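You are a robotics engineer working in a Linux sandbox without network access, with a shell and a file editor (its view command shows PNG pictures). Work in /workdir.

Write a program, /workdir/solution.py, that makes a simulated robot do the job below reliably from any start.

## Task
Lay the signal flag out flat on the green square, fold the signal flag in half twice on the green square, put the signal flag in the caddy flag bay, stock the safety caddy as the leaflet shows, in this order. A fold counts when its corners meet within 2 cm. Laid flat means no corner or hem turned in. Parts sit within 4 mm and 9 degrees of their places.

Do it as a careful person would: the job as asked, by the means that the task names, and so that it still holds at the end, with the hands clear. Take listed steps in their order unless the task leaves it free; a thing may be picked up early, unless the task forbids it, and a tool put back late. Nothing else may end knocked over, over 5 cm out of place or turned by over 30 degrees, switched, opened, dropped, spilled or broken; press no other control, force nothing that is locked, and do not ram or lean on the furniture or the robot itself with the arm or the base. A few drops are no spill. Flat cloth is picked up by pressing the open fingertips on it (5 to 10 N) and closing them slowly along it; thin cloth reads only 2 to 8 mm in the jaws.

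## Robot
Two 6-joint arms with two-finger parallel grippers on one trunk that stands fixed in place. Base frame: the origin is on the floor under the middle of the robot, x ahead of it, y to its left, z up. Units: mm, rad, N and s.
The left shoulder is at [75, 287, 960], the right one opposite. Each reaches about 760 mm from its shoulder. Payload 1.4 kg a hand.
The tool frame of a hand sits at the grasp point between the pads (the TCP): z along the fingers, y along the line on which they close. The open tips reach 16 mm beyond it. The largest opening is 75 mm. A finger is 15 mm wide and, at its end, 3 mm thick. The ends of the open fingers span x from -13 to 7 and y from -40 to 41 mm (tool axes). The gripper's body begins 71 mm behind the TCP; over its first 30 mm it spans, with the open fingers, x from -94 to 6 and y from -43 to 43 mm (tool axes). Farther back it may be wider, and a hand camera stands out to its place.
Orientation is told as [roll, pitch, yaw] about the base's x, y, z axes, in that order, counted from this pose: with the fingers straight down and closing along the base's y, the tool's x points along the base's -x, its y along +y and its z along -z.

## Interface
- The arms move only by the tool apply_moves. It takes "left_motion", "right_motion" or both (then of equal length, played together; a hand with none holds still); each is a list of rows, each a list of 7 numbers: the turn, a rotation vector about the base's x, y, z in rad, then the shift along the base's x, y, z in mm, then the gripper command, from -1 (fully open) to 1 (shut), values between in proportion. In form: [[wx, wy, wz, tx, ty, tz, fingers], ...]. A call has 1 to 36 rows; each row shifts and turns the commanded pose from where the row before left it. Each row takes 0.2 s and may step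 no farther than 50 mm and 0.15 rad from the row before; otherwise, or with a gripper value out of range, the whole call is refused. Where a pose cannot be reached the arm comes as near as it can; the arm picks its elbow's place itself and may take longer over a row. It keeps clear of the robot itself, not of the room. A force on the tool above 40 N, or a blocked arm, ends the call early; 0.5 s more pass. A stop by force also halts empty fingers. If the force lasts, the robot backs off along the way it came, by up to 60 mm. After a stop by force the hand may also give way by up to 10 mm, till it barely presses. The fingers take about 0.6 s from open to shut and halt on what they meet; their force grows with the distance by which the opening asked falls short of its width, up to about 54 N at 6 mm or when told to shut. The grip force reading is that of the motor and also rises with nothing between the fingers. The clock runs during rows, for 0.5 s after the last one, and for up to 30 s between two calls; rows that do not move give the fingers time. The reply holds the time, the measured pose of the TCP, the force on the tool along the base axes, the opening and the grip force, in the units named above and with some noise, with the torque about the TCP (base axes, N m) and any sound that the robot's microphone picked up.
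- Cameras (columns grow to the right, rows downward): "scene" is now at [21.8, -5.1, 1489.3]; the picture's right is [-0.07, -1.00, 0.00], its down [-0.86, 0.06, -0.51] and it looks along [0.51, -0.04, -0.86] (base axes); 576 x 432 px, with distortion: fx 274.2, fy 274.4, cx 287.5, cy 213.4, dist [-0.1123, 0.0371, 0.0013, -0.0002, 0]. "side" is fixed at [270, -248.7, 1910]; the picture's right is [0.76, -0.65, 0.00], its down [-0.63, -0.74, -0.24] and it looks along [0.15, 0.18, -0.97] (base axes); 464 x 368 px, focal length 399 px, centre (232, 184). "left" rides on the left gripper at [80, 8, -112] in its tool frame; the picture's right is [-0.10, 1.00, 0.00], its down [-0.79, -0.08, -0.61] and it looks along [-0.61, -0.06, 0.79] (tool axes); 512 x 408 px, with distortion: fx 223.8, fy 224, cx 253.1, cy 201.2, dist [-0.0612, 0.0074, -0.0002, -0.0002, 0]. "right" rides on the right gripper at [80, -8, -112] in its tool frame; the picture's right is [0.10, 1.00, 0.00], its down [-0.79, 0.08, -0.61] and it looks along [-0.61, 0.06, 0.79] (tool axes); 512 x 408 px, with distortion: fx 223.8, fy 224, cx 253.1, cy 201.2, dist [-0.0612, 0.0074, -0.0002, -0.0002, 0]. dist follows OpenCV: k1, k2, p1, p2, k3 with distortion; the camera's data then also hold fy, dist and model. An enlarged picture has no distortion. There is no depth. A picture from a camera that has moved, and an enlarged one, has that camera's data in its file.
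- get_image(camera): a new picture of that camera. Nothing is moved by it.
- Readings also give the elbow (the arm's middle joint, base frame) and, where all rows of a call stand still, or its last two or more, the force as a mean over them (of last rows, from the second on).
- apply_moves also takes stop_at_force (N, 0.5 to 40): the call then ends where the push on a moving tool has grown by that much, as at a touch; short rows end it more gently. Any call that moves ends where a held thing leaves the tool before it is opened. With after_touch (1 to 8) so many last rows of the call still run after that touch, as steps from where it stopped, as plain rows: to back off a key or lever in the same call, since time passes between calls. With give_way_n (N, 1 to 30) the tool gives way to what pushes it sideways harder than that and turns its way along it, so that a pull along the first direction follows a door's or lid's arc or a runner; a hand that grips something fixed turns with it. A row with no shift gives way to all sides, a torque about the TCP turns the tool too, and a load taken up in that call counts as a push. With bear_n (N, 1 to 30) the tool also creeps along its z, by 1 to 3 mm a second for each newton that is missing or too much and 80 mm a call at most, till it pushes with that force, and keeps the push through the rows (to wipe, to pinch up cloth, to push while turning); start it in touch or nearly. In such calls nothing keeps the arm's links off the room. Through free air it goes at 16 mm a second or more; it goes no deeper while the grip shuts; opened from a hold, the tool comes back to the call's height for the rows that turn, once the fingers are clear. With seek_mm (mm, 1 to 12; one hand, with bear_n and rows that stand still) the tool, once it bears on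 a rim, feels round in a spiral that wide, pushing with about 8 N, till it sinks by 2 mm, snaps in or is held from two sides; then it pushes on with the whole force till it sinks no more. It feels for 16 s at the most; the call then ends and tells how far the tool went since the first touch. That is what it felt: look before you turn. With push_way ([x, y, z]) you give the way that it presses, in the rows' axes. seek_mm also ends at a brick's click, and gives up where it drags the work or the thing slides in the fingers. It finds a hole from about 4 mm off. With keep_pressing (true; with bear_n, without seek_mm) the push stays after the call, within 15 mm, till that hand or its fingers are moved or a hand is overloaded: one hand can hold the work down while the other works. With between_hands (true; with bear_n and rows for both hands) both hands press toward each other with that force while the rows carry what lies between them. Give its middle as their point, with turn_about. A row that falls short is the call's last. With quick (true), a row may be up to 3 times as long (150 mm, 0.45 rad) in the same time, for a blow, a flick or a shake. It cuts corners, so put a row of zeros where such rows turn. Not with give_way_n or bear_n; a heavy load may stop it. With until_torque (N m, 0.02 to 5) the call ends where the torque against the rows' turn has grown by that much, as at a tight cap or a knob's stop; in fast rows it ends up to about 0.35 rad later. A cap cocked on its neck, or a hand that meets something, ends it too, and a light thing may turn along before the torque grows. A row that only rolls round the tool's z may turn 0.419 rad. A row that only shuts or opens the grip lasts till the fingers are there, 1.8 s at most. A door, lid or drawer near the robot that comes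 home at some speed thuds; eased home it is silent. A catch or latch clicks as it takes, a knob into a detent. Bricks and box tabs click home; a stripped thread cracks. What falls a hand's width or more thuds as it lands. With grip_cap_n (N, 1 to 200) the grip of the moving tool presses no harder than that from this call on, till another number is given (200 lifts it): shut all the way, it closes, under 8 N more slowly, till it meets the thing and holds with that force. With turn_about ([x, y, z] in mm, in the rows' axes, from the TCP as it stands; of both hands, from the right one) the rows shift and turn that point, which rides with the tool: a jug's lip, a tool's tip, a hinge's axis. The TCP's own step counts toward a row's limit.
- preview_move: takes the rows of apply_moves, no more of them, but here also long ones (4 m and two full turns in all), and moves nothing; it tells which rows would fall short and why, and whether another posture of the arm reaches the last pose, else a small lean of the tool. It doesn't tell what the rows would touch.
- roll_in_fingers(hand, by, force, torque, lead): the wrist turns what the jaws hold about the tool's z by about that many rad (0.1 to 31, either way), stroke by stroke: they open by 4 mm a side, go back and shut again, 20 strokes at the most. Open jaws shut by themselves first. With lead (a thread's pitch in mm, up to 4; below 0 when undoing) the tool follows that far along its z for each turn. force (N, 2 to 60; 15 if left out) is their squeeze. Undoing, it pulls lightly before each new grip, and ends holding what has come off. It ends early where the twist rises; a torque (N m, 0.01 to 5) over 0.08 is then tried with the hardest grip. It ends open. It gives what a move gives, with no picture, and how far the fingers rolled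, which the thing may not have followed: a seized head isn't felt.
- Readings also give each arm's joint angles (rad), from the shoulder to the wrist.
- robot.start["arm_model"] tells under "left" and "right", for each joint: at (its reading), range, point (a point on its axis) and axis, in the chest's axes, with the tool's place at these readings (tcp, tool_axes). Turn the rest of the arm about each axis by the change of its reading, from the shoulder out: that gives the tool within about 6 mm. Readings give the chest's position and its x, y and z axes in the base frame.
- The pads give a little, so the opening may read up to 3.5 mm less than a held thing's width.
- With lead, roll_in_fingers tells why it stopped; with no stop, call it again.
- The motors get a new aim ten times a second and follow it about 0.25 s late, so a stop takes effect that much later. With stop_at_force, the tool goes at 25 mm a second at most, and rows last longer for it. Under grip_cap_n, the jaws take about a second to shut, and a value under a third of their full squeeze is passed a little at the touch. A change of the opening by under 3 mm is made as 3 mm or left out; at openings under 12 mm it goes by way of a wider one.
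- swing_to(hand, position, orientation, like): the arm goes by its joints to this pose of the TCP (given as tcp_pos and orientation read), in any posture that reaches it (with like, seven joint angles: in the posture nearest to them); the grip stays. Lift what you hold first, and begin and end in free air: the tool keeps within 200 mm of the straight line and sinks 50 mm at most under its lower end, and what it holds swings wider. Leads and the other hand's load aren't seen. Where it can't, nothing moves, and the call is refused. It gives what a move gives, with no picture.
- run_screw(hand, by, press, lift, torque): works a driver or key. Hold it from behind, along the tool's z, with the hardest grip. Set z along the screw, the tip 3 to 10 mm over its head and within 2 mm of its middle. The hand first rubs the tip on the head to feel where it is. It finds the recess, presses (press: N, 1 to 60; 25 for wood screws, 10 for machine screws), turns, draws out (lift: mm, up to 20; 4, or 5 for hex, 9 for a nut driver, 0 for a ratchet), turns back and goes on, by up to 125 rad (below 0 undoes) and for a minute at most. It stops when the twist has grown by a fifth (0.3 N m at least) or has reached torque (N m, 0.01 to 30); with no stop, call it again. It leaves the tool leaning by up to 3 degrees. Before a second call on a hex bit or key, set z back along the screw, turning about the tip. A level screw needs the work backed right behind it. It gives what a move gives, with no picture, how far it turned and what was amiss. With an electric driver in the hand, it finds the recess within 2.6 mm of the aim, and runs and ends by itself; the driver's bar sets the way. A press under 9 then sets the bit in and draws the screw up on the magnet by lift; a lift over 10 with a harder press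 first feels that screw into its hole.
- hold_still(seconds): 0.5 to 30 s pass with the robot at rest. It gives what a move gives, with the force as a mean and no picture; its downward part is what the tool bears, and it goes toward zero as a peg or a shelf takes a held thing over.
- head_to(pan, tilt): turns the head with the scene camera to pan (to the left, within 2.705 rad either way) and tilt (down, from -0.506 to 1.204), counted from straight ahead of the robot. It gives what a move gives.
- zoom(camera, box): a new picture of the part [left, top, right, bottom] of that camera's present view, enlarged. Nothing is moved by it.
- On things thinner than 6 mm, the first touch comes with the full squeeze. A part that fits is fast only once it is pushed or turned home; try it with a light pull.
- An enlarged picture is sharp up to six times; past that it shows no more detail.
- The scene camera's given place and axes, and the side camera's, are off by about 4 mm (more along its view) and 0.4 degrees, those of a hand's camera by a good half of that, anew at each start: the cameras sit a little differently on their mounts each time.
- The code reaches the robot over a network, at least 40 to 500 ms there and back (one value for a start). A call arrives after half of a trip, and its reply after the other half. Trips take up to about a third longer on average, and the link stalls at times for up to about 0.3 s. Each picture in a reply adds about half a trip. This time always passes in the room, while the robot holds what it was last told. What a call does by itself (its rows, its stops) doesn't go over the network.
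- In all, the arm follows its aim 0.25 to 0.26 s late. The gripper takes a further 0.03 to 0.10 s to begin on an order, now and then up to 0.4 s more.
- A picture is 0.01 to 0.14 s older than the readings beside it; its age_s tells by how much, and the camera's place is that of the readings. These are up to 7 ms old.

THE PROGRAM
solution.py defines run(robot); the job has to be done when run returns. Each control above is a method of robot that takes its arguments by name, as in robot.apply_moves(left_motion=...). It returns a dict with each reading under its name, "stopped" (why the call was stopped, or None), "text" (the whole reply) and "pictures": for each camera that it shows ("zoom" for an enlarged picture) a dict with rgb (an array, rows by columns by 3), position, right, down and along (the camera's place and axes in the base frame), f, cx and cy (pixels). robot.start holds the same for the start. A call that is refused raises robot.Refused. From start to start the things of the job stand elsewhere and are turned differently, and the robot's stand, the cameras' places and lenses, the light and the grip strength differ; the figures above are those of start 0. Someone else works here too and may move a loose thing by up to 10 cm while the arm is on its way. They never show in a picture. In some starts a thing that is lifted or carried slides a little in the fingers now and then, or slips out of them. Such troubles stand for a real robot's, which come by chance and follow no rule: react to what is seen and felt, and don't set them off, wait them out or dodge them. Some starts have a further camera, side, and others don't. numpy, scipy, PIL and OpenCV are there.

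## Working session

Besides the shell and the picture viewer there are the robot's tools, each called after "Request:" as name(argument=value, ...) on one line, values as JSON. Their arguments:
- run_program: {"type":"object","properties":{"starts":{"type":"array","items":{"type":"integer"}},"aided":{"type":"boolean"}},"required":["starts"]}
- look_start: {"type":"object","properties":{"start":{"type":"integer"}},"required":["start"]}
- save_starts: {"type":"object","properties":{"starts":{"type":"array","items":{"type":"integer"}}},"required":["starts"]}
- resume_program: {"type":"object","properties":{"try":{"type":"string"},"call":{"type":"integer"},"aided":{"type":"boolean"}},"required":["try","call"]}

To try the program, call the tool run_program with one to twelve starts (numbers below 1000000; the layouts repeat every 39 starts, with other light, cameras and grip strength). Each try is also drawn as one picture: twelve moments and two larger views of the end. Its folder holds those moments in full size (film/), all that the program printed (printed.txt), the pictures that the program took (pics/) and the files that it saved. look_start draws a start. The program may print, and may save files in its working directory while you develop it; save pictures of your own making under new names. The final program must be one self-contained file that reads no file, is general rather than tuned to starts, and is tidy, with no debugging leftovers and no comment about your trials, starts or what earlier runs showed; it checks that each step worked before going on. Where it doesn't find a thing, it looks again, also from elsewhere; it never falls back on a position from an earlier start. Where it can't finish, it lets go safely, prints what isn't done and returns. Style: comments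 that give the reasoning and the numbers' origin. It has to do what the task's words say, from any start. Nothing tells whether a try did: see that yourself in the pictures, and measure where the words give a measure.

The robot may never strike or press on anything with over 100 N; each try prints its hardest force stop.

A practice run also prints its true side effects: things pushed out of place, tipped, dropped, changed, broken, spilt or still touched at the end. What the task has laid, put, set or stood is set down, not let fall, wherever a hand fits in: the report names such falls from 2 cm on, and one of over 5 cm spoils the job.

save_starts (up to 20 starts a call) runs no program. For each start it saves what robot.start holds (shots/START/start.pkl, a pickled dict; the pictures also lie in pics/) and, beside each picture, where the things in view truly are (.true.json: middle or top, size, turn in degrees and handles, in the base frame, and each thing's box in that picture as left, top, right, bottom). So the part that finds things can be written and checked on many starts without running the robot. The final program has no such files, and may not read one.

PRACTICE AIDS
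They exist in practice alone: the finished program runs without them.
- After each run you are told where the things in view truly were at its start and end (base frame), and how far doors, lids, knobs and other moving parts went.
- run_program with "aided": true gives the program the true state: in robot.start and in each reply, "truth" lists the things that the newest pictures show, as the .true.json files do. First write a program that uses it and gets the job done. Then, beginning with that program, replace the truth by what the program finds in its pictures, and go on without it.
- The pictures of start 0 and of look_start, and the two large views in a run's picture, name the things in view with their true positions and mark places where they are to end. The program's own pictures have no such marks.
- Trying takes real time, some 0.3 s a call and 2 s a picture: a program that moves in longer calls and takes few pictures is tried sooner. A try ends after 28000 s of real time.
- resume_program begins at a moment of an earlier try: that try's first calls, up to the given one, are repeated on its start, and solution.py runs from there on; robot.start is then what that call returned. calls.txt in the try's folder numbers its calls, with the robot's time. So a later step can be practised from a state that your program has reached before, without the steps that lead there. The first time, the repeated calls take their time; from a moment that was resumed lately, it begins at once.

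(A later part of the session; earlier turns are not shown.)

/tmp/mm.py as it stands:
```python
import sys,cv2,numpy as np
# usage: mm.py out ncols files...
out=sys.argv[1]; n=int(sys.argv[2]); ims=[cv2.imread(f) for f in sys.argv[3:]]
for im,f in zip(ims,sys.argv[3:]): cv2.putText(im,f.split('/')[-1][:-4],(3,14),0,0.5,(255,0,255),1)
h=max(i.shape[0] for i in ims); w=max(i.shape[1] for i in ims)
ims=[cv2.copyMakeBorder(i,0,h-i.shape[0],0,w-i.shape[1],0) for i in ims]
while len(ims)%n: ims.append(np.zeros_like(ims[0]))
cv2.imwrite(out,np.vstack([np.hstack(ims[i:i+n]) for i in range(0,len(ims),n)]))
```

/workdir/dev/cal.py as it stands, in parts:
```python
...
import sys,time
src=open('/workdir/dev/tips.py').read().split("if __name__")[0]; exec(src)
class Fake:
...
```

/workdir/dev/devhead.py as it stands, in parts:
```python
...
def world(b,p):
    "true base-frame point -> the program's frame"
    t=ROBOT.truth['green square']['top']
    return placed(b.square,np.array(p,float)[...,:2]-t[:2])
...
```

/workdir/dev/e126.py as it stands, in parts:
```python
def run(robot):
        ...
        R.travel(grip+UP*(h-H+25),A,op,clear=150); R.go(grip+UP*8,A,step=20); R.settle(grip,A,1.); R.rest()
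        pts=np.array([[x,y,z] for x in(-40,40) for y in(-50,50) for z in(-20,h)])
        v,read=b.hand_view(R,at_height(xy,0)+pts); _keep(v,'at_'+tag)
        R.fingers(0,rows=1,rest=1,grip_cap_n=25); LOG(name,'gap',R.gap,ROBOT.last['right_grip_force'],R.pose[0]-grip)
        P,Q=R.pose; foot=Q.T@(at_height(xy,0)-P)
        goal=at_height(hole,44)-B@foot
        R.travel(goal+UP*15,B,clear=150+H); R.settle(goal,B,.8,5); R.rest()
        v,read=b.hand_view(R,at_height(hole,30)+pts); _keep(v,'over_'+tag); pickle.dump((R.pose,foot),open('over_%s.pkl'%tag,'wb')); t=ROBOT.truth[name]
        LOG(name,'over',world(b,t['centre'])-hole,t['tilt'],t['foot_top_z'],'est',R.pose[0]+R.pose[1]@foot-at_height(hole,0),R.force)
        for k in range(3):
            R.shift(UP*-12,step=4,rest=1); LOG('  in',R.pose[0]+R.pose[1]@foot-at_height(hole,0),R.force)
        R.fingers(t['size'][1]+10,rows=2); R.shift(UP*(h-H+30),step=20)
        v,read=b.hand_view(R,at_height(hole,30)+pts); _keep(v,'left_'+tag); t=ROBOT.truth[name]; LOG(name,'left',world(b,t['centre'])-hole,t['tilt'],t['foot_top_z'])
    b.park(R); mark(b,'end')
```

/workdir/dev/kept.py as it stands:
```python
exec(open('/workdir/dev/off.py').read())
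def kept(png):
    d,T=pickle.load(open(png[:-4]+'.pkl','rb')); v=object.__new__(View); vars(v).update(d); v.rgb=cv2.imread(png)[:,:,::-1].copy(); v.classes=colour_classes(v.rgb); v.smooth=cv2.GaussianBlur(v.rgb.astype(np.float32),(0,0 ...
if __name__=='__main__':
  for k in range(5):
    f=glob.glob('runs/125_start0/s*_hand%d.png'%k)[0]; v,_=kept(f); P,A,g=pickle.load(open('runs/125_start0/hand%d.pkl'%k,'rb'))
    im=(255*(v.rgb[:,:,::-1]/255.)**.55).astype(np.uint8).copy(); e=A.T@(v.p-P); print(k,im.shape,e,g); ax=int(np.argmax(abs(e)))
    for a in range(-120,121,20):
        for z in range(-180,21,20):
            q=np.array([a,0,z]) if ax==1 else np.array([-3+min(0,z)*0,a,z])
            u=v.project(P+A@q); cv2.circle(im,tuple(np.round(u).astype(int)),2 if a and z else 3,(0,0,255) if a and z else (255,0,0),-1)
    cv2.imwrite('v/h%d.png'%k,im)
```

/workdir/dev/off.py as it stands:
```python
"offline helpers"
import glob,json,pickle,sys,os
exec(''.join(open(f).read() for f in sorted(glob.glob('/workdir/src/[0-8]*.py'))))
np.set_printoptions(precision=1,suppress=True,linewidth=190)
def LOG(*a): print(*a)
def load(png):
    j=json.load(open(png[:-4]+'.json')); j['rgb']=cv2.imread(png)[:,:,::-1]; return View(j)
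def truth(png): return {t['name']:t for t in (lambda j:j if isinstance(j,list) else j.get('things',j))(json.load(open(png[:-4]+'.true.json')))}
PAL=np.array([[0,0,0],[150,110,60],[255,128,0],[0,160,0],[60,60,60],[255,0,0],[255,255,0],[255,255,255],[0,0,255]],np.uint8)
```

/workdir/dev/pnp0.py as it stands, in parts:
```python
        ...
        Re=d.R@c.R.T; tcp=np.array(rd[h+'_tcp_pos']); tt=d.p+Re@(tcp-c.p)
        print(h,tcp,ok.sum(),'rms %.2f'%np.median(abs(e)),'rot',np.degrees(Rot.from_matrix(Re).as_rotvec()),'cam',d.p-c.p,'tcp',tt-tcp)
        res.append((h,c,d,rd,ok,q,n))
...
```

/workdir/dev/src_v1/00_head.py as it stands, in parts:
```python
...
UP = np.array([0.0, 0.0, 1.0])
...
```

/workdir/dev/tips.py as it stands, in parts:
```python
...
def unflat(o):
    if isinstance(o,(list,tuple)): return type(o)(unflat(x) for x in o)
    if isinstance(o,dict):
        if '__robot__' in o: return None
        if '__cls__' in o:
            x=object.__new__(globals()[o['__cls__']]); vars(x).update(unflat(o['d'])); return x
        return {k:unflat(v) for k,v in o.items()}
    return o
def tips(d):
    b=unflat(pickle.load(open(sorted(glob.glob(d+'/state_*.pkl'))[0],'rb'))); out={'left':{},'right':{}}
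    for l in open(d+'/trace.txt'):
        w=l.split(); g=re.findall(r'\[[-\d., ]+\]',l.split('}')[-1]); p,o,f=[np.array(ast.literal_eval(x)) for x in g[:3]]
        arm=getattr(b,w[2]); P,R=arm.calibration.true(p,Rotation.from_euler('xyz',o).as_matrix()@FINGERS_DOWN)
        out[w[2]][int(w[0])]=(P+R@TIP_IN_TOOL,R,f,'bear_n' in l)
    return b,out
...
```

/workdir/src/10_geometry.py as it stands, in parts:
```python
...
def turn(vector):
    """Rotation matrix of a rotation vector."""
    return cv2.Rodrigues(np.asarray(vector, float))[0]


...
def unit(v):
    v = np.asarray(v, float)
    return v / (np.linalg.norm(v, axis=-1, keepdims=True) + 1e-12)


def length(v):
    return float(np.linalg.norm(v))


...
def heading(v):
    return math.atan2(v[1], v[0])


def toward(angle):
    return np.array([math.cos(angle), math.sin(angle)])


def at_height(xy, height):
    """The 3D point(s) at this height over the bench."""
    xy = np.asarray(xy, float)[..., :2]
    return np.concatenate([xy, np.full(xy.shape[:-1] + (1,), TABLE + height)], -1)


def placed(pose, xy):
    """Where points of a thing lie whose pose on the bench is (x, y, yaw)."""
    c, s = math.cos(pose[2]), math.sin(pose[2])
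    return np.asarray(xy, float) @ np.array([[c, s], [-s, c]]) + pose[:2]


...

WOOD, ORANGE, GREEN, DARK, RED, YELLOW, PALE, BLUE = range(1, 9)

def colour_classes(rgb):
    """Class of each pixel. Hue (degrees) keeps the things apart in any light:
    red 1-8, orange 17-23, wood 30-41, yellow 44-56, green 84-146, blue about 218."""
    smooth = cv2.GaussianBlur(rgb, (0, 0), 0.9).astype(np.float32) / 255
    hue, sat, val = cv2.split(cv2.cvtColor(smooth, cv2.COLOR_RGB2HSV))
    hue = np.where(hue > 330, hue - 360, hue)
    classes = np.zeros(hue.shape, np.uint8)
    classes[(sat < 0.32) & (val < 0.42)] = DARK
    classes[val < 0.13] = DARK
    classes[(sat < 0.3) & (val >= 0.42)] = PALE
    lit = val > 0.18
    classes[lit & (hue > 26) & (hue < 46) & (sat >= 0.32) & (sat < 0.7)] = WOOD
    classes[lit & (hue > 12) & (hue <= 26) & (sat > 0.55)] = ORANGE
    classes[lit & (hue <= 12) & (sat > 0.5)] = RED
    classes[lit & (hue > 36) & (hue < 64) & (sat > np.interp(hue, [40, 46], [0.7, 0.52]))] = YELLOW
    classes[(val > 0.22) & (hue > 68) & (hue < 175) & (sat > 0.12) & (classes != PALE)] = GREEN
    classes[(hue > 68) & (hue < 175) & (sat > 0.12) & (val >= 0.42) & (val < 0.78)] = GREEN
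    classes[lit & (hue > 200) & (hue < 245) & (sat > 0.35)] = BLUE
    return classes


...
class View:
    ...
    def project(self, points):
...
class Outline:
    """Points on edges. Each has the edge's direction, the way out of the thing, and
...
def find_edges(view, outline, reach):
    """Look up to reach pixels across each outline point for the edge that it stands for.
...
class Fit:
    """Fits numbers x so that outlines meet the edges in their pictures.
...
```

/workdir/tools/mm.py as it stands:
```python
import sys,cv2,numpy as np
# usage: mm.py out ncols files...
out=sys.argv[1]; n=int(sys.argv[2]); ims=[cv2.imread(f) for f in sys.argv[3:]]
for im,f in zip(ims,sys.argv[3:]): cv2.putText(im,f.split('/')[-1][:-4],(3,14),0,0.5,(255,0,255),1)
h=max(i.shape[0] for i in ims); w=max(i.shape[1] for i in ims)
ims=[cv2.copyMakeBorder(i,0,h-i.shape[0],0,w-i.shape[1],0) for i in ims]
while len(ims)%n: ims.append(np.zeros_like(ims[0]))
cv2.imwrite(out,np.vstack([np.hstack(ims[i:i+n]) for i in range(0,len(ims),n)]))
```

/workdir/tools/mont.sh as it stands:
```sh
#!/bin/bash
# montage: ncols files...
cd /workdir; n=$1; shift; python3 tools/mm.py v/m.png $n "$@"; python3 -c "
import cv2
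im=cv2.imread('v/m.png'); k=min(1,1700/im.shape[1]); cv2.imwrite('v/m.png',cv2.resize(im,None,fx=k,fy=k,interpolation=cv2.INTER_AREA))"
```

View /workdir/v/m.png

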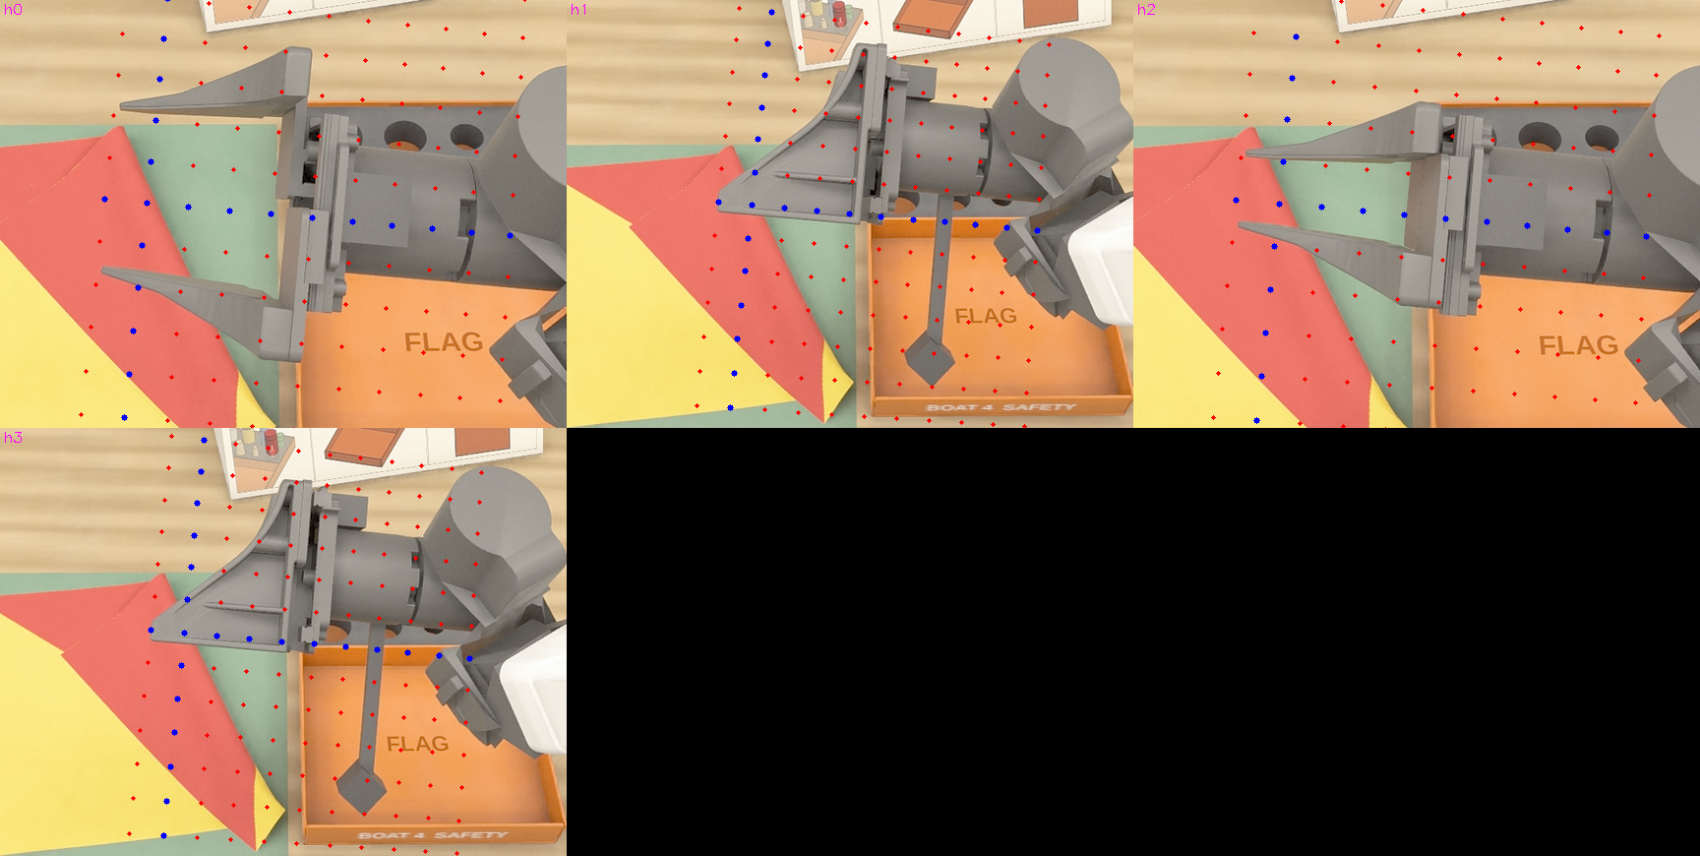

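```bash
cd /workdir; awk '$1>=76 && $1<=86' runs/126_start3/trace.txt | cut -c1-260; awk '$1>=188 && $1<=199' runs/126_start3/trace.txt | cut -c1-200; cat runs/126_start3/printed.txt | head; ls runs/126_start3; tools/mont.sh 4 runs/126_start3/s*_at_{sig,shear,patch,small}*.png runs/126_start3/s*_over_*.png 2>&1 | tail -1
```

```text
76 122.4 right 13 {} [274.2, -465.1, 838.2] [0.045, -0.433, -0.687] [0.5, 0.4, 0.3] [-0.01, 0.04, -0.04] 43.9 0.1 None []
77 123.7 right 3 {} [277.7, -468.3, 800.6] [0.046, -0.454, -0.684] [0.7, 1.0, 2.5] [0.01, 0.02, -0.03] 43.9 0.0 None ["right hand out of reach, approached as far as the arm can: row 3 (row 3: the arm would meet the robot's body; short by 4.0 mm and 0.0 rad)"]
78 124.7 right 3 {} [279.6, -469.8, 800.4] [0.046, -0.464, -0.684] [1.1, 0.4, 1.1] [0.01, 0.08, -0.04] 43.9 0.1 None ["right hand out of reach, approached as far as the arm can: row 1 (row 1: the arm would meet the robot's body; short by 9.0 mm and 0.0 rad)"]
79 125.6 right 3 {} [279.5, -469.7, 800.4] [0.046, -0.464, -0.684] [-0.5, 0.9, 2.0] [0.01, 0.04, -0.04] 43.9 0.0 None ["right hand out of reach, approached as far as the arm can: row 1 (row 1: the arm would meet the robot's body; short by 8.0 mm and 0.0 rad)"]
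80 126.6 right 3 {} [279.5, -469.7, 800.3] [0.046, -0.464, -0.684] [0.5, -0.2, 2.0] [0.0, 0.03, -0.01] 43.9 0.2 None ["right hand out of reach, approached as far as the arm can: row 1 (row 1: the arm would meet the robot's body; short by 8.0 mm and 0.0 rad)"]
83 130.7 right 2 {'grip_cap_n': 25} [280.6, -469.7, 800.4] [0.047, -0.464, -0.682] [0.1, 0.1, 0.0] [0.01, -0.01, 0.0] 22.1 20.7 None []
84 132.6 right 14 {} [283.4, -470.4, 942.9] [0.047, -0.468, -0.683] [-0.6, 1.0, -1.7] [-0.08, 0.0, -0.04] 0.0 24.8 stopped in row 4 (right hand): the held thing left the tool; the commanded pose is now the measured one []
85 134.0 right 3 {} [289.1, -463.5, 940.2] [0.049, -0.457, -0.651] [-0.3, 0.6, 0.4] [0.0, 0.04, 0.01] 0.0 24.6 None []
86 135.3 right 3 {} [298.3, -456.6, 936.0] [0.05, -0.463, -0.62] [1.0, -0.9, 1.3] [-0.01, 0.03, 0.04] 0.0 24.1 None []
190 289.4 right 2 {'grip_cap_n': 25} [407.9, -377.3, 796.8] [0.047, -0.469, -0.248] [-0.2, 0.4, 1.0] [0.0, 0.02, -0.06] 36.9 26.6 None []
191 292.4 right 11 {} [451.7, -267.6, 855.0] [0.05, -0.424, 0.051] [-0.1, -0.3, 0.3] [-0.01, -0.01, 0.02] 36.6 23.0 None []
192 293.8 right 3 {} [462.6, -268.8, 844.8] [0.052, -0.468, 0.045] [0.8, 0.7, 0.4] [-0.02, 0.03, -0.02] 36.6 23.1 None []
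193 295.1 right 3 {} [462.4, -268.2, 842.1] [0.054, -0.473, 0.047] [-0.7, 0.6, 0.3] [0.04, 0.04, 0.0] 36.6 22.7 None []
194 296.5 right 3 {} [461.7, -268.8, 841.2] [0.051, -0.471, 0.056] [-0.3, 1.0, 1.0] [-0.01, 0.03, -0.05] 36.6 23.5 None []
195 297.9 right 3 {} [460.1, -269.8, 839.6] [0.057, -0.468, 0.05] [2.0, 0.5, 0.1] [-0.01, -0.03, -0.04] 36.6 22.7 None []
196 299.2 right 3 {} [460.2, -267.9, 839.9] [0.056, -0.469, 0.057] [-0.6, -0.9, -1.3] [-0.03, -0.03, 0.0] 36.6 22.5 None []
199 302.5 right 4 {} [460.2, -268.0, 829.9] [0.056, -0.466, 0.057] [0.2, 0.7, 0.7] [-0.05, 0.05, -0.04] 36.6 22.9 None []
calls.txt
film
film.png
log.txt
over_flashlight.pkl
over_large_bung.pkl
over_medium_bung.pkl
over_patch_tub.pkl
over_shear_pin_tube.pkl
over_signal_horn.pkl
over_small_bung.pkl
over_spare_plug_tube.pkl
pics
printed.txt
s030_parts.pkl
s030_parts.png
s031_parts.pkl
s031_parts.png
s038_at_signal_horn.pkl
s038_at_signal_horn.png
s047_over_signal_horn.pkl
s047_over_signal_horn.png
s053_left_signal_horn.pkl
s053_left_signal_horn.png
s060_at_flashlight.pkl
s060_at_flashlight.png
s069_over_flashlight.pkl
s069_over_flashlight.png
s075_left_flashlight.pkl
s075_left_flashlight.png
s082_at_shear_pin_tube.pkl
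s082_at_shear_pin_tube.png
s091_over_shear_pin_tube.pkl
s091_over_shear_pin_tube.png
s097_left_shear_pin_tube.pkl
s097_left_shear_pin_tube.png
s104_at_spare_plug_tube.pkl
s104_at_spare_plug_tube.png
s113_over_spare_plug_tube.pkl
s113_over_spare_plug_tube.png
s119_left_spare_plug_tube.pkl
s119_left_spare_plug_tube.png
s125_at_large_bung.pkl
s125_at_large_bung.png
s134_over_large_bung.pkl
s134_over_large_bung.png
s140_left_large_bung.pkl
s140_left_large_bung.png
s147_at_medium_bung.pkl
s147_at_medium_bung.png
s156_over_medium_bung.pkl
s156_over_medium_bung.png
s162_left_medium_bung.pkl
s162_left_medium_bung.png
s169_at_small_bung.pkl
s169_at_small_bung.png
s178_over_small_bung.pkl
s178_over_small_bung.png
s184_left_small_bung.pkl
s184_left_small_bung.png
s189_at_patch_tub.pkl
s189_at_patch_tub.png
s198_over_patch_tub.pkl
s198_over_patch_tub.png
s204_left_patch_tub.pkl
s204_left_patch_tub.png
solution.py
state_205.pkl
state_25.pkl
trace.txt
```

View /workdir/v/m.png

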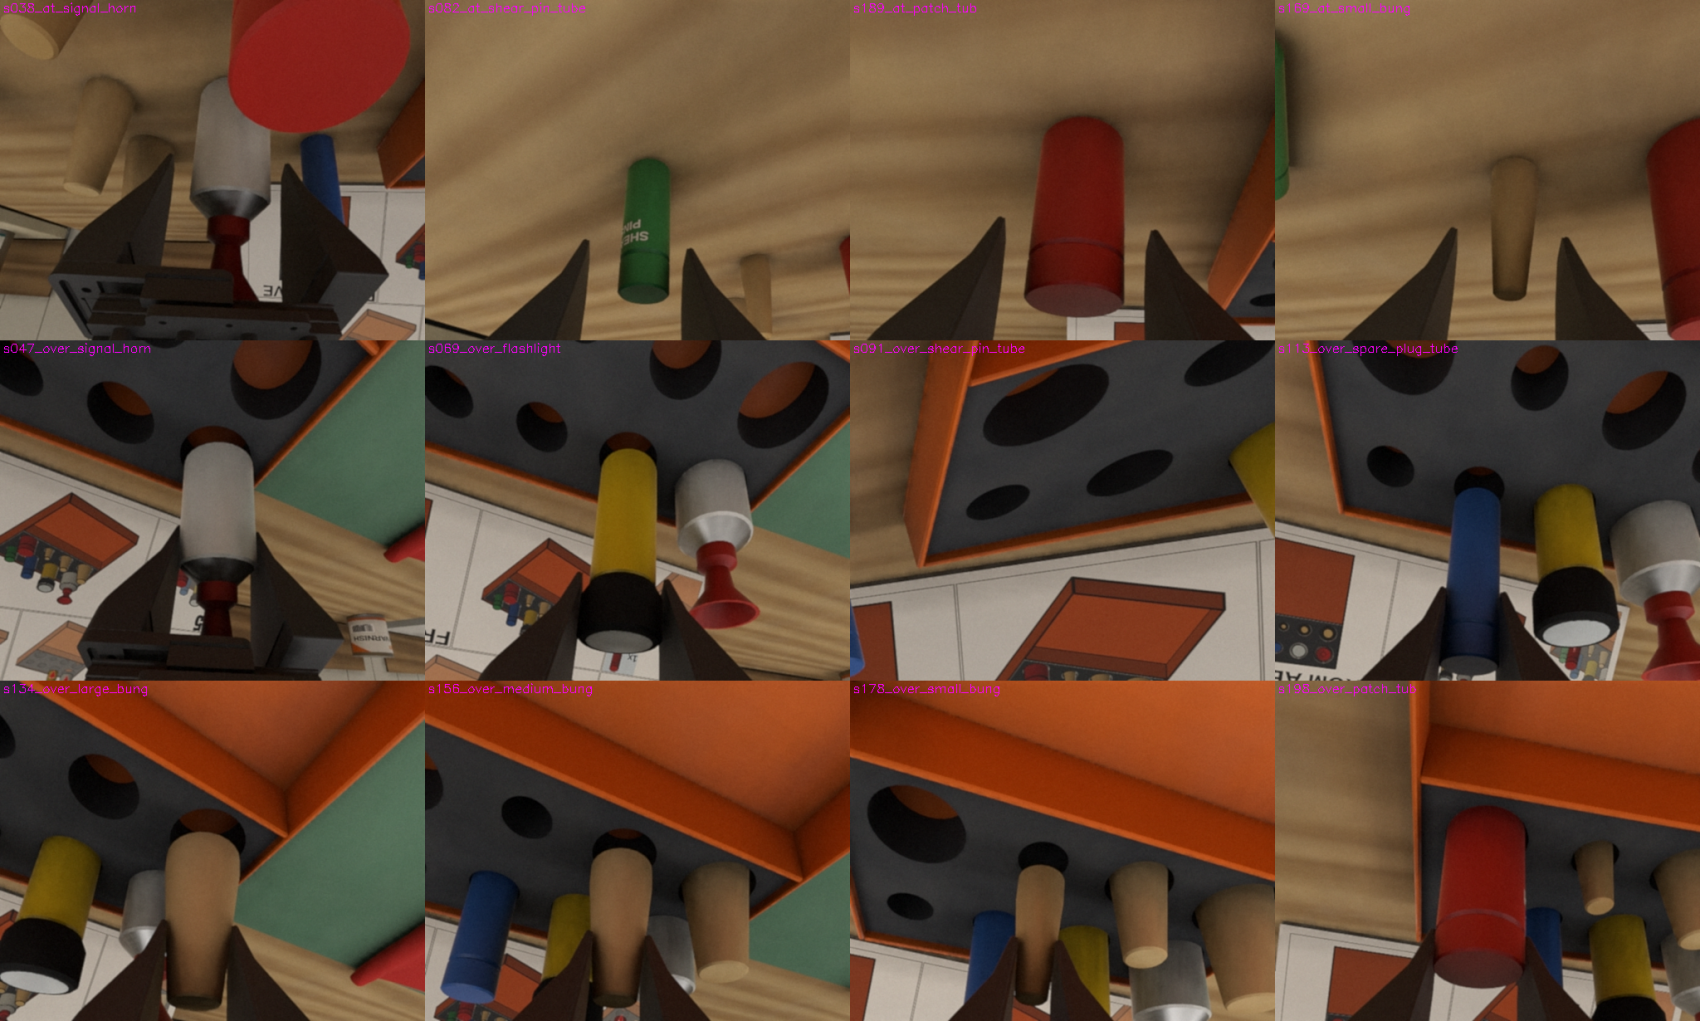

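```bash
cd /workdir; python3 - <<'EOF'
p='/workdir/src/10_geometry.py'; s=open(p).read()
s=s.replace("WOOD, ORANGE, GREEN, DARK, RED, YELLOW, PALE, BLUE = range(1, 9)","WOOD, ORANGE, GREEN, DARK, RED, YELLOW, PALE, BLUE, OTHER = ANY = range(1, 10)     # 0: not in view")
s=s.replace("classes = np.zeros(hue.shape, np.uint8)","classes = np.full(hue.shape, OTHER, np.uint8)")
open(p,'w').write(s)
EOF
cat > src/60_parts.py <<'EOF'
# ---------------------------------------------------------------------------
# Seeing the parts
# ---------------------------------------------------------------------------
def frame_of(axis):
    """Axes whose z is the given direction."""
    pivot = np.cross(UP, axis)
    return turn(unit(pivot + (1e-9, 0, 0)) * math.atan2(length(pivot), axis[2]))


class Shape:
    """A round part. Its profile is a list of (height, radius) from the foot up; colours
    tells which classes its side shows up to which height. A part's pose is (foot, axis)."""

    def __init__(self, profile, colours):
        self.heights, self.radii = np.array(profile, float).T
        self.height, self.width = self.heights[-1], 2 * self.radii.max()
        self.colours = colours

    def radius(self, height):
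        return np.interp(height, self.heights, self.radii)

    def outline(self, foot, axis, eye, spacing=4.0):
        """The edges that show from the eye: the two flanks and the rims."""
        axes = frame_of(axis)
        eye = (eye - foot) @ axes
        out, bearing = length(eye[:2]), heading(eye)
        slopes = np.diff(self.radii) / np.diff(self.heights)
        # A side with the slope s faces the eye where cos(angle from the eye) exceeds this.
        limits = (self.radii[:-1] + slopes * (eye[2] - self.heights[:-1])) / max(out, 1e-6)
        points, along = [], []
        for low, high, slope, limit in zip(self.heights, self.heights[1:], slopes, limits):
            for sign in (-1, 1) if abs(limit) < 1 else ():
                radial = toward(bearing + sign * math.acos(limit))
                for height in np.arange(low + 2, high - 1, spacing):
                    points.append([*(radial * self.radius(height)), height])
                    along.append([*(radial * slope), 1.0])
        faces = np.r_[-2 if eye[2] < 0 else 2, limits, -2 if eye[2] > self.height else 2]
        for k, (height, radius) in enumerate(zip(self.heights, self.radii)):
            for angle in np.arange(-math.pi, math.pi, spacing / radius):
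                if math.cos(angle) > min(faces[k:k + 2]):
                    points.append([*(toward(bearing + angle) * radius), height])
                    along.append([*toward(bearing + angle + math.pi / 2), 0.0])
        points, along = np.array(points), unit(along)
        rays = points[:, None] + unit(eye - points)[:, None] * np.arange(2.0, 130, 2)[:, None]
        hidden = ((np.hypot(rays[..., 0], rays[..., 1]) < self.radius(rays[..., 2]) - 0.5)
                  & (rays[..., 2] > 0.5) & (rays[..., 2] < self.height - 0.5)).any(1)
        points, along = points[~hidden], along[~hidden]
        return Outline(foot + points @ axes.T, along @ axes.T, np.cross(along, eye - points) @ axes.T, ANY, ANY)

    def patches(self, foot, axis, eye):
        """Points on the side that faces the eye, and the colours they have (bit sets)."""
        facing = unit(np.cross(np.cross(axis, eye - foot), axis))
        points, bits, low = [], [], 0
        for high, classes in self.colours:
            for height in np.arange(low + 4, high - 3, 7.0):
                for angle in (-0.7, 0, 0.7):
                    points.append(foot + axis * height + turn(axis * angle) @ facing * self.radius(height))
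                    bits.append(sum(1 << c for c in classes))
            low = high
        return np.array(points), np.array(bits)


SILVER = [PALE, DARK, WOOD, OTHER]
SHAPES = {      # in the order of the leaflet's steps
    "flashlight": Shape([(0, 17), (86, 17), (92, 21), (114, 21)], [(80, [YELLOW]), (114, [DARK])]),
    "signal horn": Shape([(0, 23), (76, 23), (86, 10), (98, 10), (104, 6), (114, 8), (128, 17)], [(76, SILVER), (128, [RED])]),
    "shear pin tube": Shape([(0, 11), (70, 11)], [(70, [GREEN])]),
    "spare plug tube": Shape([(0, 13), (100, 13)], [(100, [BLUE])]),
    "large bung": Shape([(0, 20), (85, 12.5)], [(85, [WOOD])]),
    "medium bung": Shape([(0, 15), (72, 9.5)], [(72, [WOOD])]),
    "small bung": Shape([(0, 10), (60, 6.5)], [(60, [WOOD])]),
    "patch tub": Shape([(0, 18.5), (76, 18.5)], [(76, [RED])]),
}
EOF
cat > /tmp/o.py <<'EOF'
exec(open('/workdir/dev/kept.py').read().split("if __name__")[0])
exec(open('/workdir/dev/tips.py').read().split("if __name__")[0])
d=sys.argv[1]; b=unflat(pickle.load(open(sorted(glob.glob(d+'/state_*.pkl'))[0],'rb'))); fs=[]
for f in sorted(glob.glob(d+'/s*_%s_*.png'%sys.argv[2])):
    v,T=kept(f); name=f.split('_%s_'%sys.argv[2])[1][:-4].replace('_',' '); S=SHAPES[name]
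    foot=at_height(placed(b.square,np.array(T[name]['centre'][:2])-T['green square']['top'][:2]),0); o=S.outline(foot,UP,v.p)
    def sc(x):
        q=copy.copy(o); q.points=o.points+x; return [(v,q)]
    fit=Fit(sc,np.zeros(3),[4,4,1],reaches=(16,10,6,4,3)); print(name,fit.x,fit.agreeing,fit.found.sum(),len(o.points))
    im=cv2.resize(v.rgb[:,:,::-1],None,fx=2,fy=2,interpolation=cv2.INTER_CUBIC); U=v.project(o.points+fit.x)*2+.5
    for u in U: cv2.circle(im,tuple(np.round(u).astype(int)),1,(255,0,255),-1)
    c=U.mean(0).astype(int); x0=max(0,c[0]-200); y0=max(0,min(c[1]-330,im.shape[0]-660)); g='v/o%d.png'%len(fs); cv2.imwrite(g,im[y0:y0+660,x0:x0+400]); fs.append(g)
os.system('tools/mont.sh 4 '+' '.join(fs))
EOF
python3 /tmp/o.py runs/125_start1 p
```

```text
signal horn [-2.1 -0.2  2.7] 80 119 160
flashlight [ 1.  -1.2 -0.1] 74 116 118
spare plug tube [-0.6  0.1  2.9] 47 78 80
shear pin tube [ 1.  -1.3  0.4] 39 60 60
large bung [-0.9 -0.9  2.4] 25 53 78
medium bung [-0.9  0.2  1.9] 32 60 63
small bung [ 1.3 -0.  -0. ] 19 39 49
patch tub [-0.6 -0.7  4. ] 54 80 82
```

View /workdir/v/m.png

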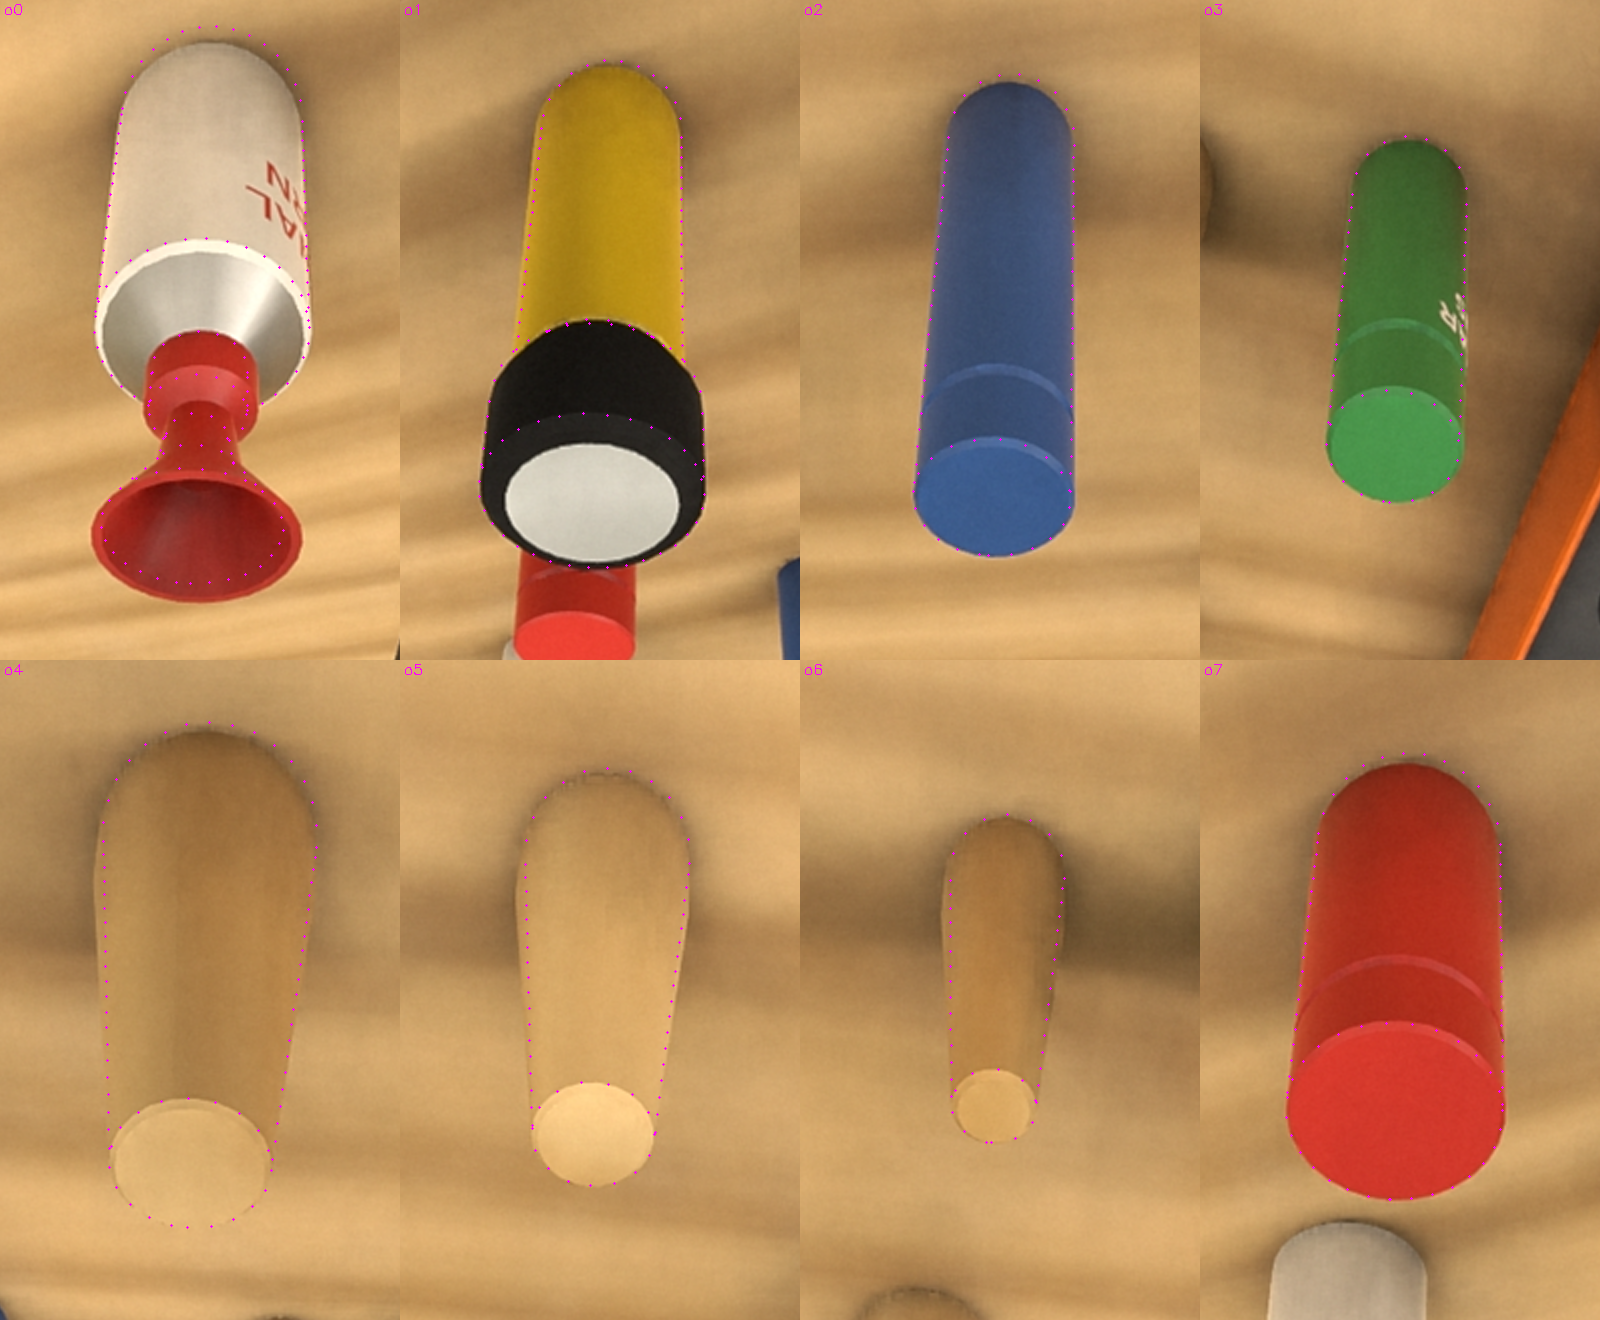

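```bash
cd /workdir; cat > dev/prof.py <<'EOF'
exec(open('/workdir/dev/kept.py').read().split("if __name__")[0])
exec(open('/workdir/dev/tips.py').read().split("if __name__")[0])
def tube(r,H): return (lambda c,ch,t,R:[(0,R-c),(ch,R),(H-t,R),(H,R-t)]),[2,2,1,r]
def bung(r,H,top): return (lambda c,ch,h,R,T:[(0,R-c),(ch,R),(h,R),(H,T)]),[2,2,10,r,top]
M={'flashlight':((lambda c,ch,r,h1,r1,h2,R,t:[(0,r-c),(ch,r),(h1,r),(h1+.1,r1),(h2,R),(114-t,R),(114,R-t)]),[2,2,17,86,18,92,21,1]),
'signal horn':((lambda c,ch,R,h1,h2,r2,h3,r3,h4,r4,r5:[(0,R-c),(ch,R),(h1,R),(h2,r2),(h3,r2),(h3+.1,r3),(h4,r4),(128,r5)]),[3,3,23,78,88,10.5,98,6,114,8,19.5]),
'shear pin tube':tube(11,70),'spare plug tube':tube(13,100),'patch tub':tube(18.5,76),'large bung':bung(20,85,12.5),'medium bung':bung(15,72,9.5),'small bung':bung(10,60,6.5)}
for name in list(M)[int(sys.argv[1])::2]:
    D=[]
    for f in glob.glob('runs/12[56]_start*/s*_%s.png'%name.replace(' ','_')):
        if '_left_' in f: continue
        b=unflat(pickle.load(open(sorted(glob.glob(os.path.dirname(f)+'/state_*.pkl'))[0],'rb'))); v,T=kept(f); t=T[name]
        if t['tilt']>1: continue
        D.append([v,at_height(placed(b.square,np.array(t['centre'][:2])-T['green square']['top'][:2]),t['foot_top_z'][0]-740),np.zeros(3),f])
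    mk,x=M[name]; x=np.array(x,float)
    def cost(x,reaches=(5,3),keep=False):
        pr=np.array(mk(*x))
        if (np.diff(pr[:,0])<=0).any(): return 9
        S=Shape(pr,[]); tot=[]
        for d in D:
            v,foot,x0,_=d; o=S.outline(foot,UP,v.p,2.)
            def sc(y):
                q=copy.copy(o); q.points=o.points+y; return [(v,q)]
            fit=Fit(sc,np.zeros(3),[1.5,1.5,.3],reaches=reaches,first=x0)
            if keep: d[2]=fit.x
            tot.append(((fit.miss**2/(fit.miss**2+1)).sum()+(~fit.found).sum())/len(fit.found))
        return np.mean(tot)
    for step in (2,1,.5,.25):
        cost(x,(14,9,5,3),True); best=cost(x)
        for i in range(len(x)):
            for sg in (1,-1):
                for _ in range(4):
                    y=x.copy(); y[i]+=sg*step; c=cost(y)
                    if c>=best: break
                    x,best=y,c
    print(name,len(D),round(best,3),[(round(float(a),1),round(float(b),2)) for a,b in mk(*x)],np.mean([d[2] for d in D],0),flush=True)
EOF
time (python3 dev/prof.py 0 & python3 dev/prof.py 1; wait)
```

```text
flashlight 8 0.368 [(0.0, 17.0), (1.8, 17.75), (86.2, 17.75), (86.3, 10.25), (92.2, 21.25), (113.8, 21.25), (114.0, 21.0)] [ 3.5 -0.5 -0.4]
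signal horn 7 0.408 [(0.0, 17.75), (6.5, 23.0), (75.2, 23.0), (86.5, 11.5), (96.2, 11.5), (96.3, 5.5), (113.0, 8.5), (128.0, 18.0)] [-0.9 -0.9  0.9]
shear pin tube 7 0.305 [(0.0, 9.25), (1.8, 11.25), (69.8, 11.25), (70.0, 11.0)] [ 1.3 -1.5  1.4]
spare plug tube 7 0.3 [(0.0, 10.75), (3.0, 13.25), (99.8, 13.25), (100.0, 13.0)] [ 1.1 -0.8  2.3]
patch tub 8 0.295 [(0.0, 15.75), (2.5, 18.75), (75.0, 18.75), (76.0, 17.75)] [ 0.5 -0.4  2.8]
large bung 7 0.448 [(0.0, 18.0), (1.8, 20.0), (17.0, 20.0), (85.0, 12.5)] [ 1.1 -1.   0.8]
medium bung 8 0.444 [(0.0, 13.0), (0.5, 15.0), (18.0, 15.0), (72.0, 9.5)] [ 2.2 -1.5  0.4]
small bung 7 0.423 [(0.0, 8.25), (1.0, 10.25), (17.0, 10.25), (60.0, 6.5)] [ 3.  -2.2 -0.2]
real	0m12.500s
user	0m23.279s
sys	0m0.254s
```

```bash
cd /workdir; cat > /tmp/o2.py <<'EOF'
exec(open('/workdir/dev/kept.py').read().split("if __name__")[0])
fs=[]
for n in ('signal_horn','flashlight','spare_plug_tube','large_bung','medium_bung','small_bung','patch_tub'):
    f=glob.glob('runs/126_start3/s*_over_%s.png'%n)[0]; v,T=kept(f); (P,R),foot=pickle.load(open('runs/126_start3/over_%s.pkl'%n,'rb')); u=v.project(P+R@foot).astype(int)
    im=(255*(v.rgb[max(0,u[1]-50):u[1]+110,u[0]-70:u[0]+70,::-1]/255.)**.6).astype(np.uint8); g='v/o%d.png'%len(fs); cv2.imwrite(g,cv2.resize(im,None,fx=3,fy=3,interpolation=cv2.INTER_CUBIC)); fs.append(g)
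os.system('tools/mont.sh 4 '+' '.join(fs))
EOF
python3 /tmp/o2.py
```

```text
(no output)
```

View /workdir/v/m.png

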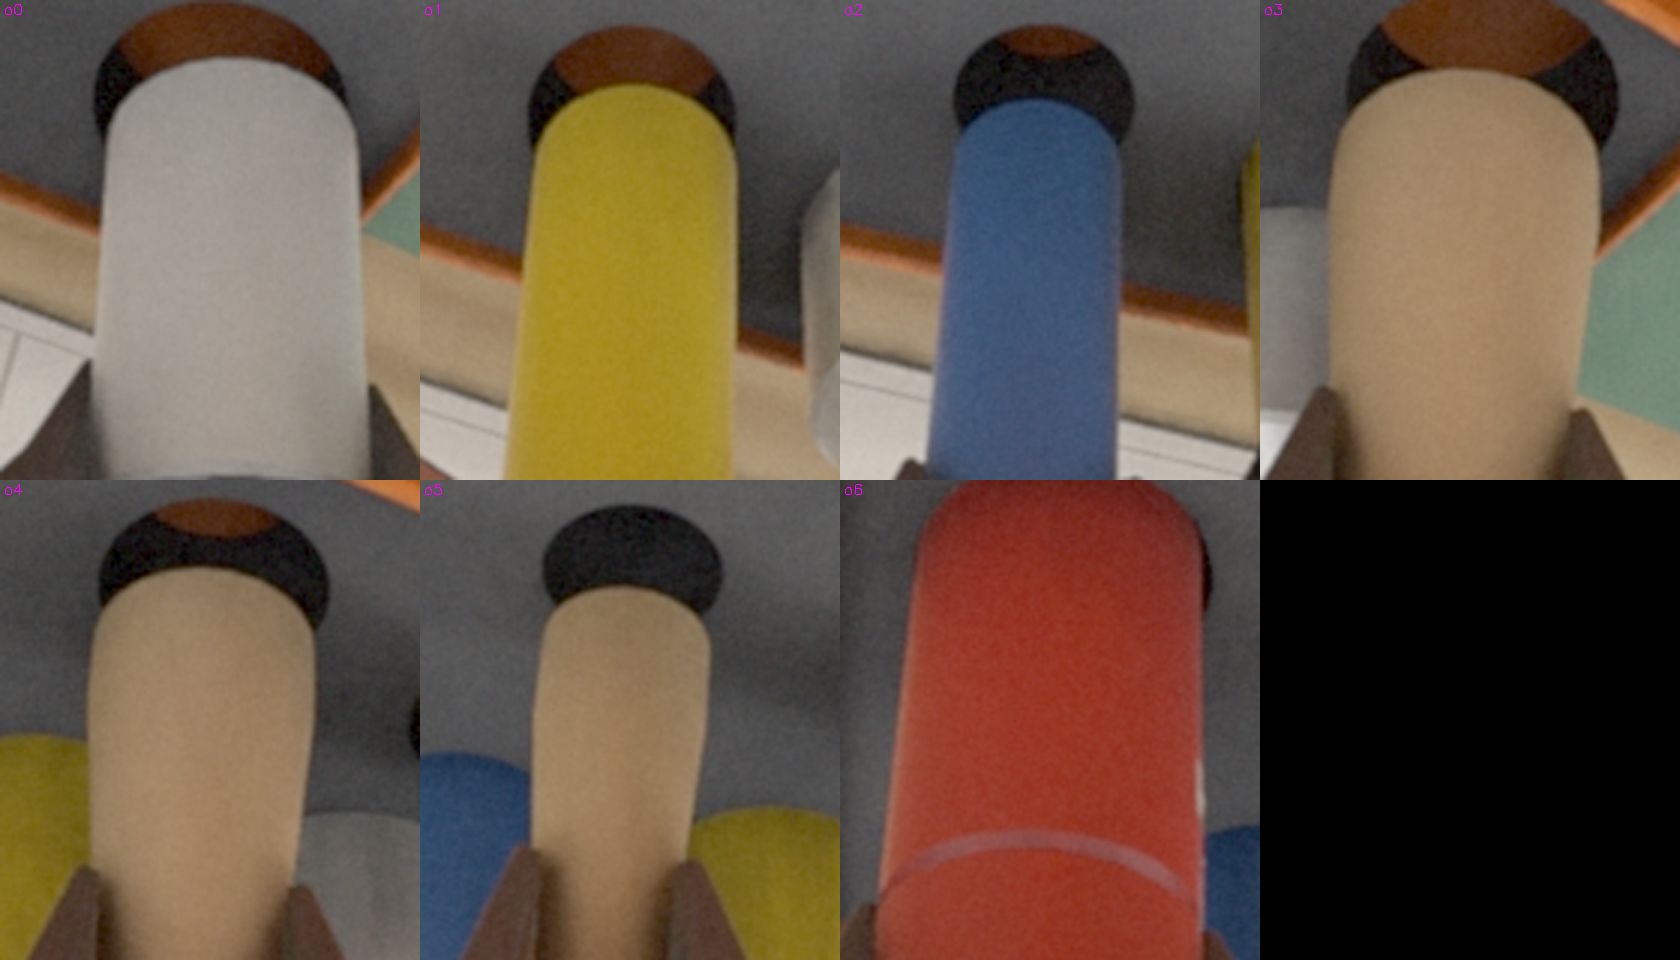

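```bash
cd /workdir; cat > dev/prof2.py <<'EOF'
exec(open('/workdir/dev/prof.py').read().split("for name in")[0])
def tube(r,H): return (lambda c,t,R:[(0,R-c),(c,R),(H-t,R),(H,R-t)]),[2,1,r]
def bung(r,H,top): return (lambda c,h,R,T,t:[(0,R-c),(c,R),(h,R),(H-t,T),(H,T-t)]),[2,18,r,top,1]
M={'flashlight':((lambda c,r,h1,h2,R,t:[(0,r-c),(c,r),(h1,r),(h2,R),(114-t,R),(114,R-t)]),[2,17.3,86,92,21,1]),
'signal horn':((lambda c,R,h1,h2,r2,h3,r3,h4,r4,r5:[(0,R-c),(c,R),(h1,R),(h2,r2),(h3,r2),(h3+3,r3),(h4,r4),(128,r5)]),[3,23,76,87,11,96,6,114,8.5,19.5]),
'shear pin tube':tube(11,70),'spare plug tube':tube(13,100),'patch tub':tube(18.5,76),'large bung':bung(20,85,12.5),'medium bung':bung(15,72,9.5),'small bung':bung(10,60,6.5)}
for name in list(M):
    D=[]
    for f in sorted(glob.glob('runs/%s_start*/s*_%s.png'%(sys.argv[1],name.replace(' ','_')))):
        if '_left_' in f: continue
        b=unflat(pickle.load(open(sorted(glob.glob(os.path.dirname(f)+'/state_*.pkl'))[0],'rb'))); v,T=kept(f); t=T[name]
        if t['tilt']>1: continue
        D.append([v,at_height(placed(b.square,np.array(t['centre'][:2])-T['green square']['top'][:2]),t['foot_top_z'][0]-740),f])
    mk,x0=M[name]; n=len(x0); x=np.r_[x0,np.zeros(5*len(D))]; start=x.copy(); sp=np.r_[[3.]*n,np.tile([4,4,3,.006,.006],len(D))]
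    for reach in (14,9,6,4,3,2,2):
        S=Shape(mk(*x[:n]),[]); E=[]
        for k,(v,foot,f) in enumerate(D):
            y=x[n+5*k:][:5]; R=turn(np.r_[y[3:],0]); o=S.outline(foot+y[:3],R[:,2],v.p,2.); found,spot,nor=find_edges(v,o,reach)
            own=(o.points-foot-y[:3])@R; s=np.interp(own[:,2],S.heights,np.arange(len(S.heights))); E.append((s[found],unit(own[found,:2]),spot[found],nor[found]))
        def res(z):
            x=start+z*sp; pr=np.array(mk(*x[:n])); out=[z]
            for k,((v,foot,f),(s,u,spot,nor)) in enumerate(zip(D,E)):
                y=x[n+5*k:][:5]; i=np.arange(len(pr)); P=np.c_[u*np.interp(s,i,pr[:,1])[:,None],np.interp(s,i,pr[:,0])]@turn(np.r_[y[3:],0]).T+foot+y[:3]
                out.append(((v.project(P)-spot)*nor).sum(1)/(.25*reach))
            return np.concatenate(out)
        r=least_squares(res,(x-start)/sp,loss='cauchy',f_scale=1.,max_nfev=8); x=start+r.x*sp
        x[0]=max(x[0],.3)
        if 'horn' not in name: x[1 if 'tub' in name else n-1]=max(x[1 if 'tub' in name else n-1],.3)
    print(name,len(D),'rms %.2f'%(np.median(abs(r.fun))*.5),[(round(float(a),1),round(float(b),2)) for a,b in mk(*x[:n])],'dz',x[n+2::5],flush=True)
EOF
time python3 dev/prof2.py '12[56]'
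```

```text
flashlight 8 rms 0.20 [(0.0, 13.76), (3.6, 17.39), (87.9, 17.39), (91.7, 20.49), (113.7, 20.49), (114.0, 20.19)] dz [ 1.7  2.5  1.1  0.4  1.3  0.1 -0.9  0. ]
signal horn 7 rms 0.18 [(0.0, 19.0), (4.0, 22.99), (73.9, 22.99), (85.0, 11.54), (94.7, 11.54), (97.7, 5.97), (108.2, 8.08), (128.0, 19.28)] dz [4.7 6.7 5.2 3.4 0.5 1.2 0.5]
shear pin tube 7 rms 0.23 [(0.0, 10.17), (1.1, 11.25), (69.7, 11.25), (70.0, 10.95)] dz [ 4.4  1.1  2.   0.6  0.3  2.7 -1.9]
spare plug tube 7 rms 0.15 [(0.0, 11.62), (1.6, 13.2), (99.7, 13.2), (100.0, 12.9)] dz [ 3.8  2.8  2.7  1.6  1.4  2.3 -0.3]
patch tub 8 rms 0.19 [(0.0, 16.37), (2.4, 18.76), (75.7, 18.76), (76.0, 18.46)] dz [ 3.7  3.   0.6  0.7  2.3  2.4 -0.8 -0.9]
large bung 7 rms 0.25 [(0.0, 19.62), (1.1, 20.75), (9.0, 20.75), (84.7, 12.47), (85.0, 12.17)] dz [ 3.4  2.2  2.   0.6  0.7 -0.  -0.6]
medium bung 8 rms 0.31 [(0.0, 13.91), (2.4, 16.29), (3.8, 16.29), (71.7, 9.43), (72.0, 9.13)] dz [ 0.6  2.5  1.4  2.6  0.9  0.8 -0.5 -0.4]
small bung 7 rms 0.27 [(0.0, 9.37), (1.4, 10.75), (9.0, 10.75), (59.7, 6.4), (60.0, 6.1)] dz [ 3.9  0.7  2.5  0.3  1.8  0.1 -1.3]
real	0m10.977s
user	0m21.005s
sys	0m0.188s
```

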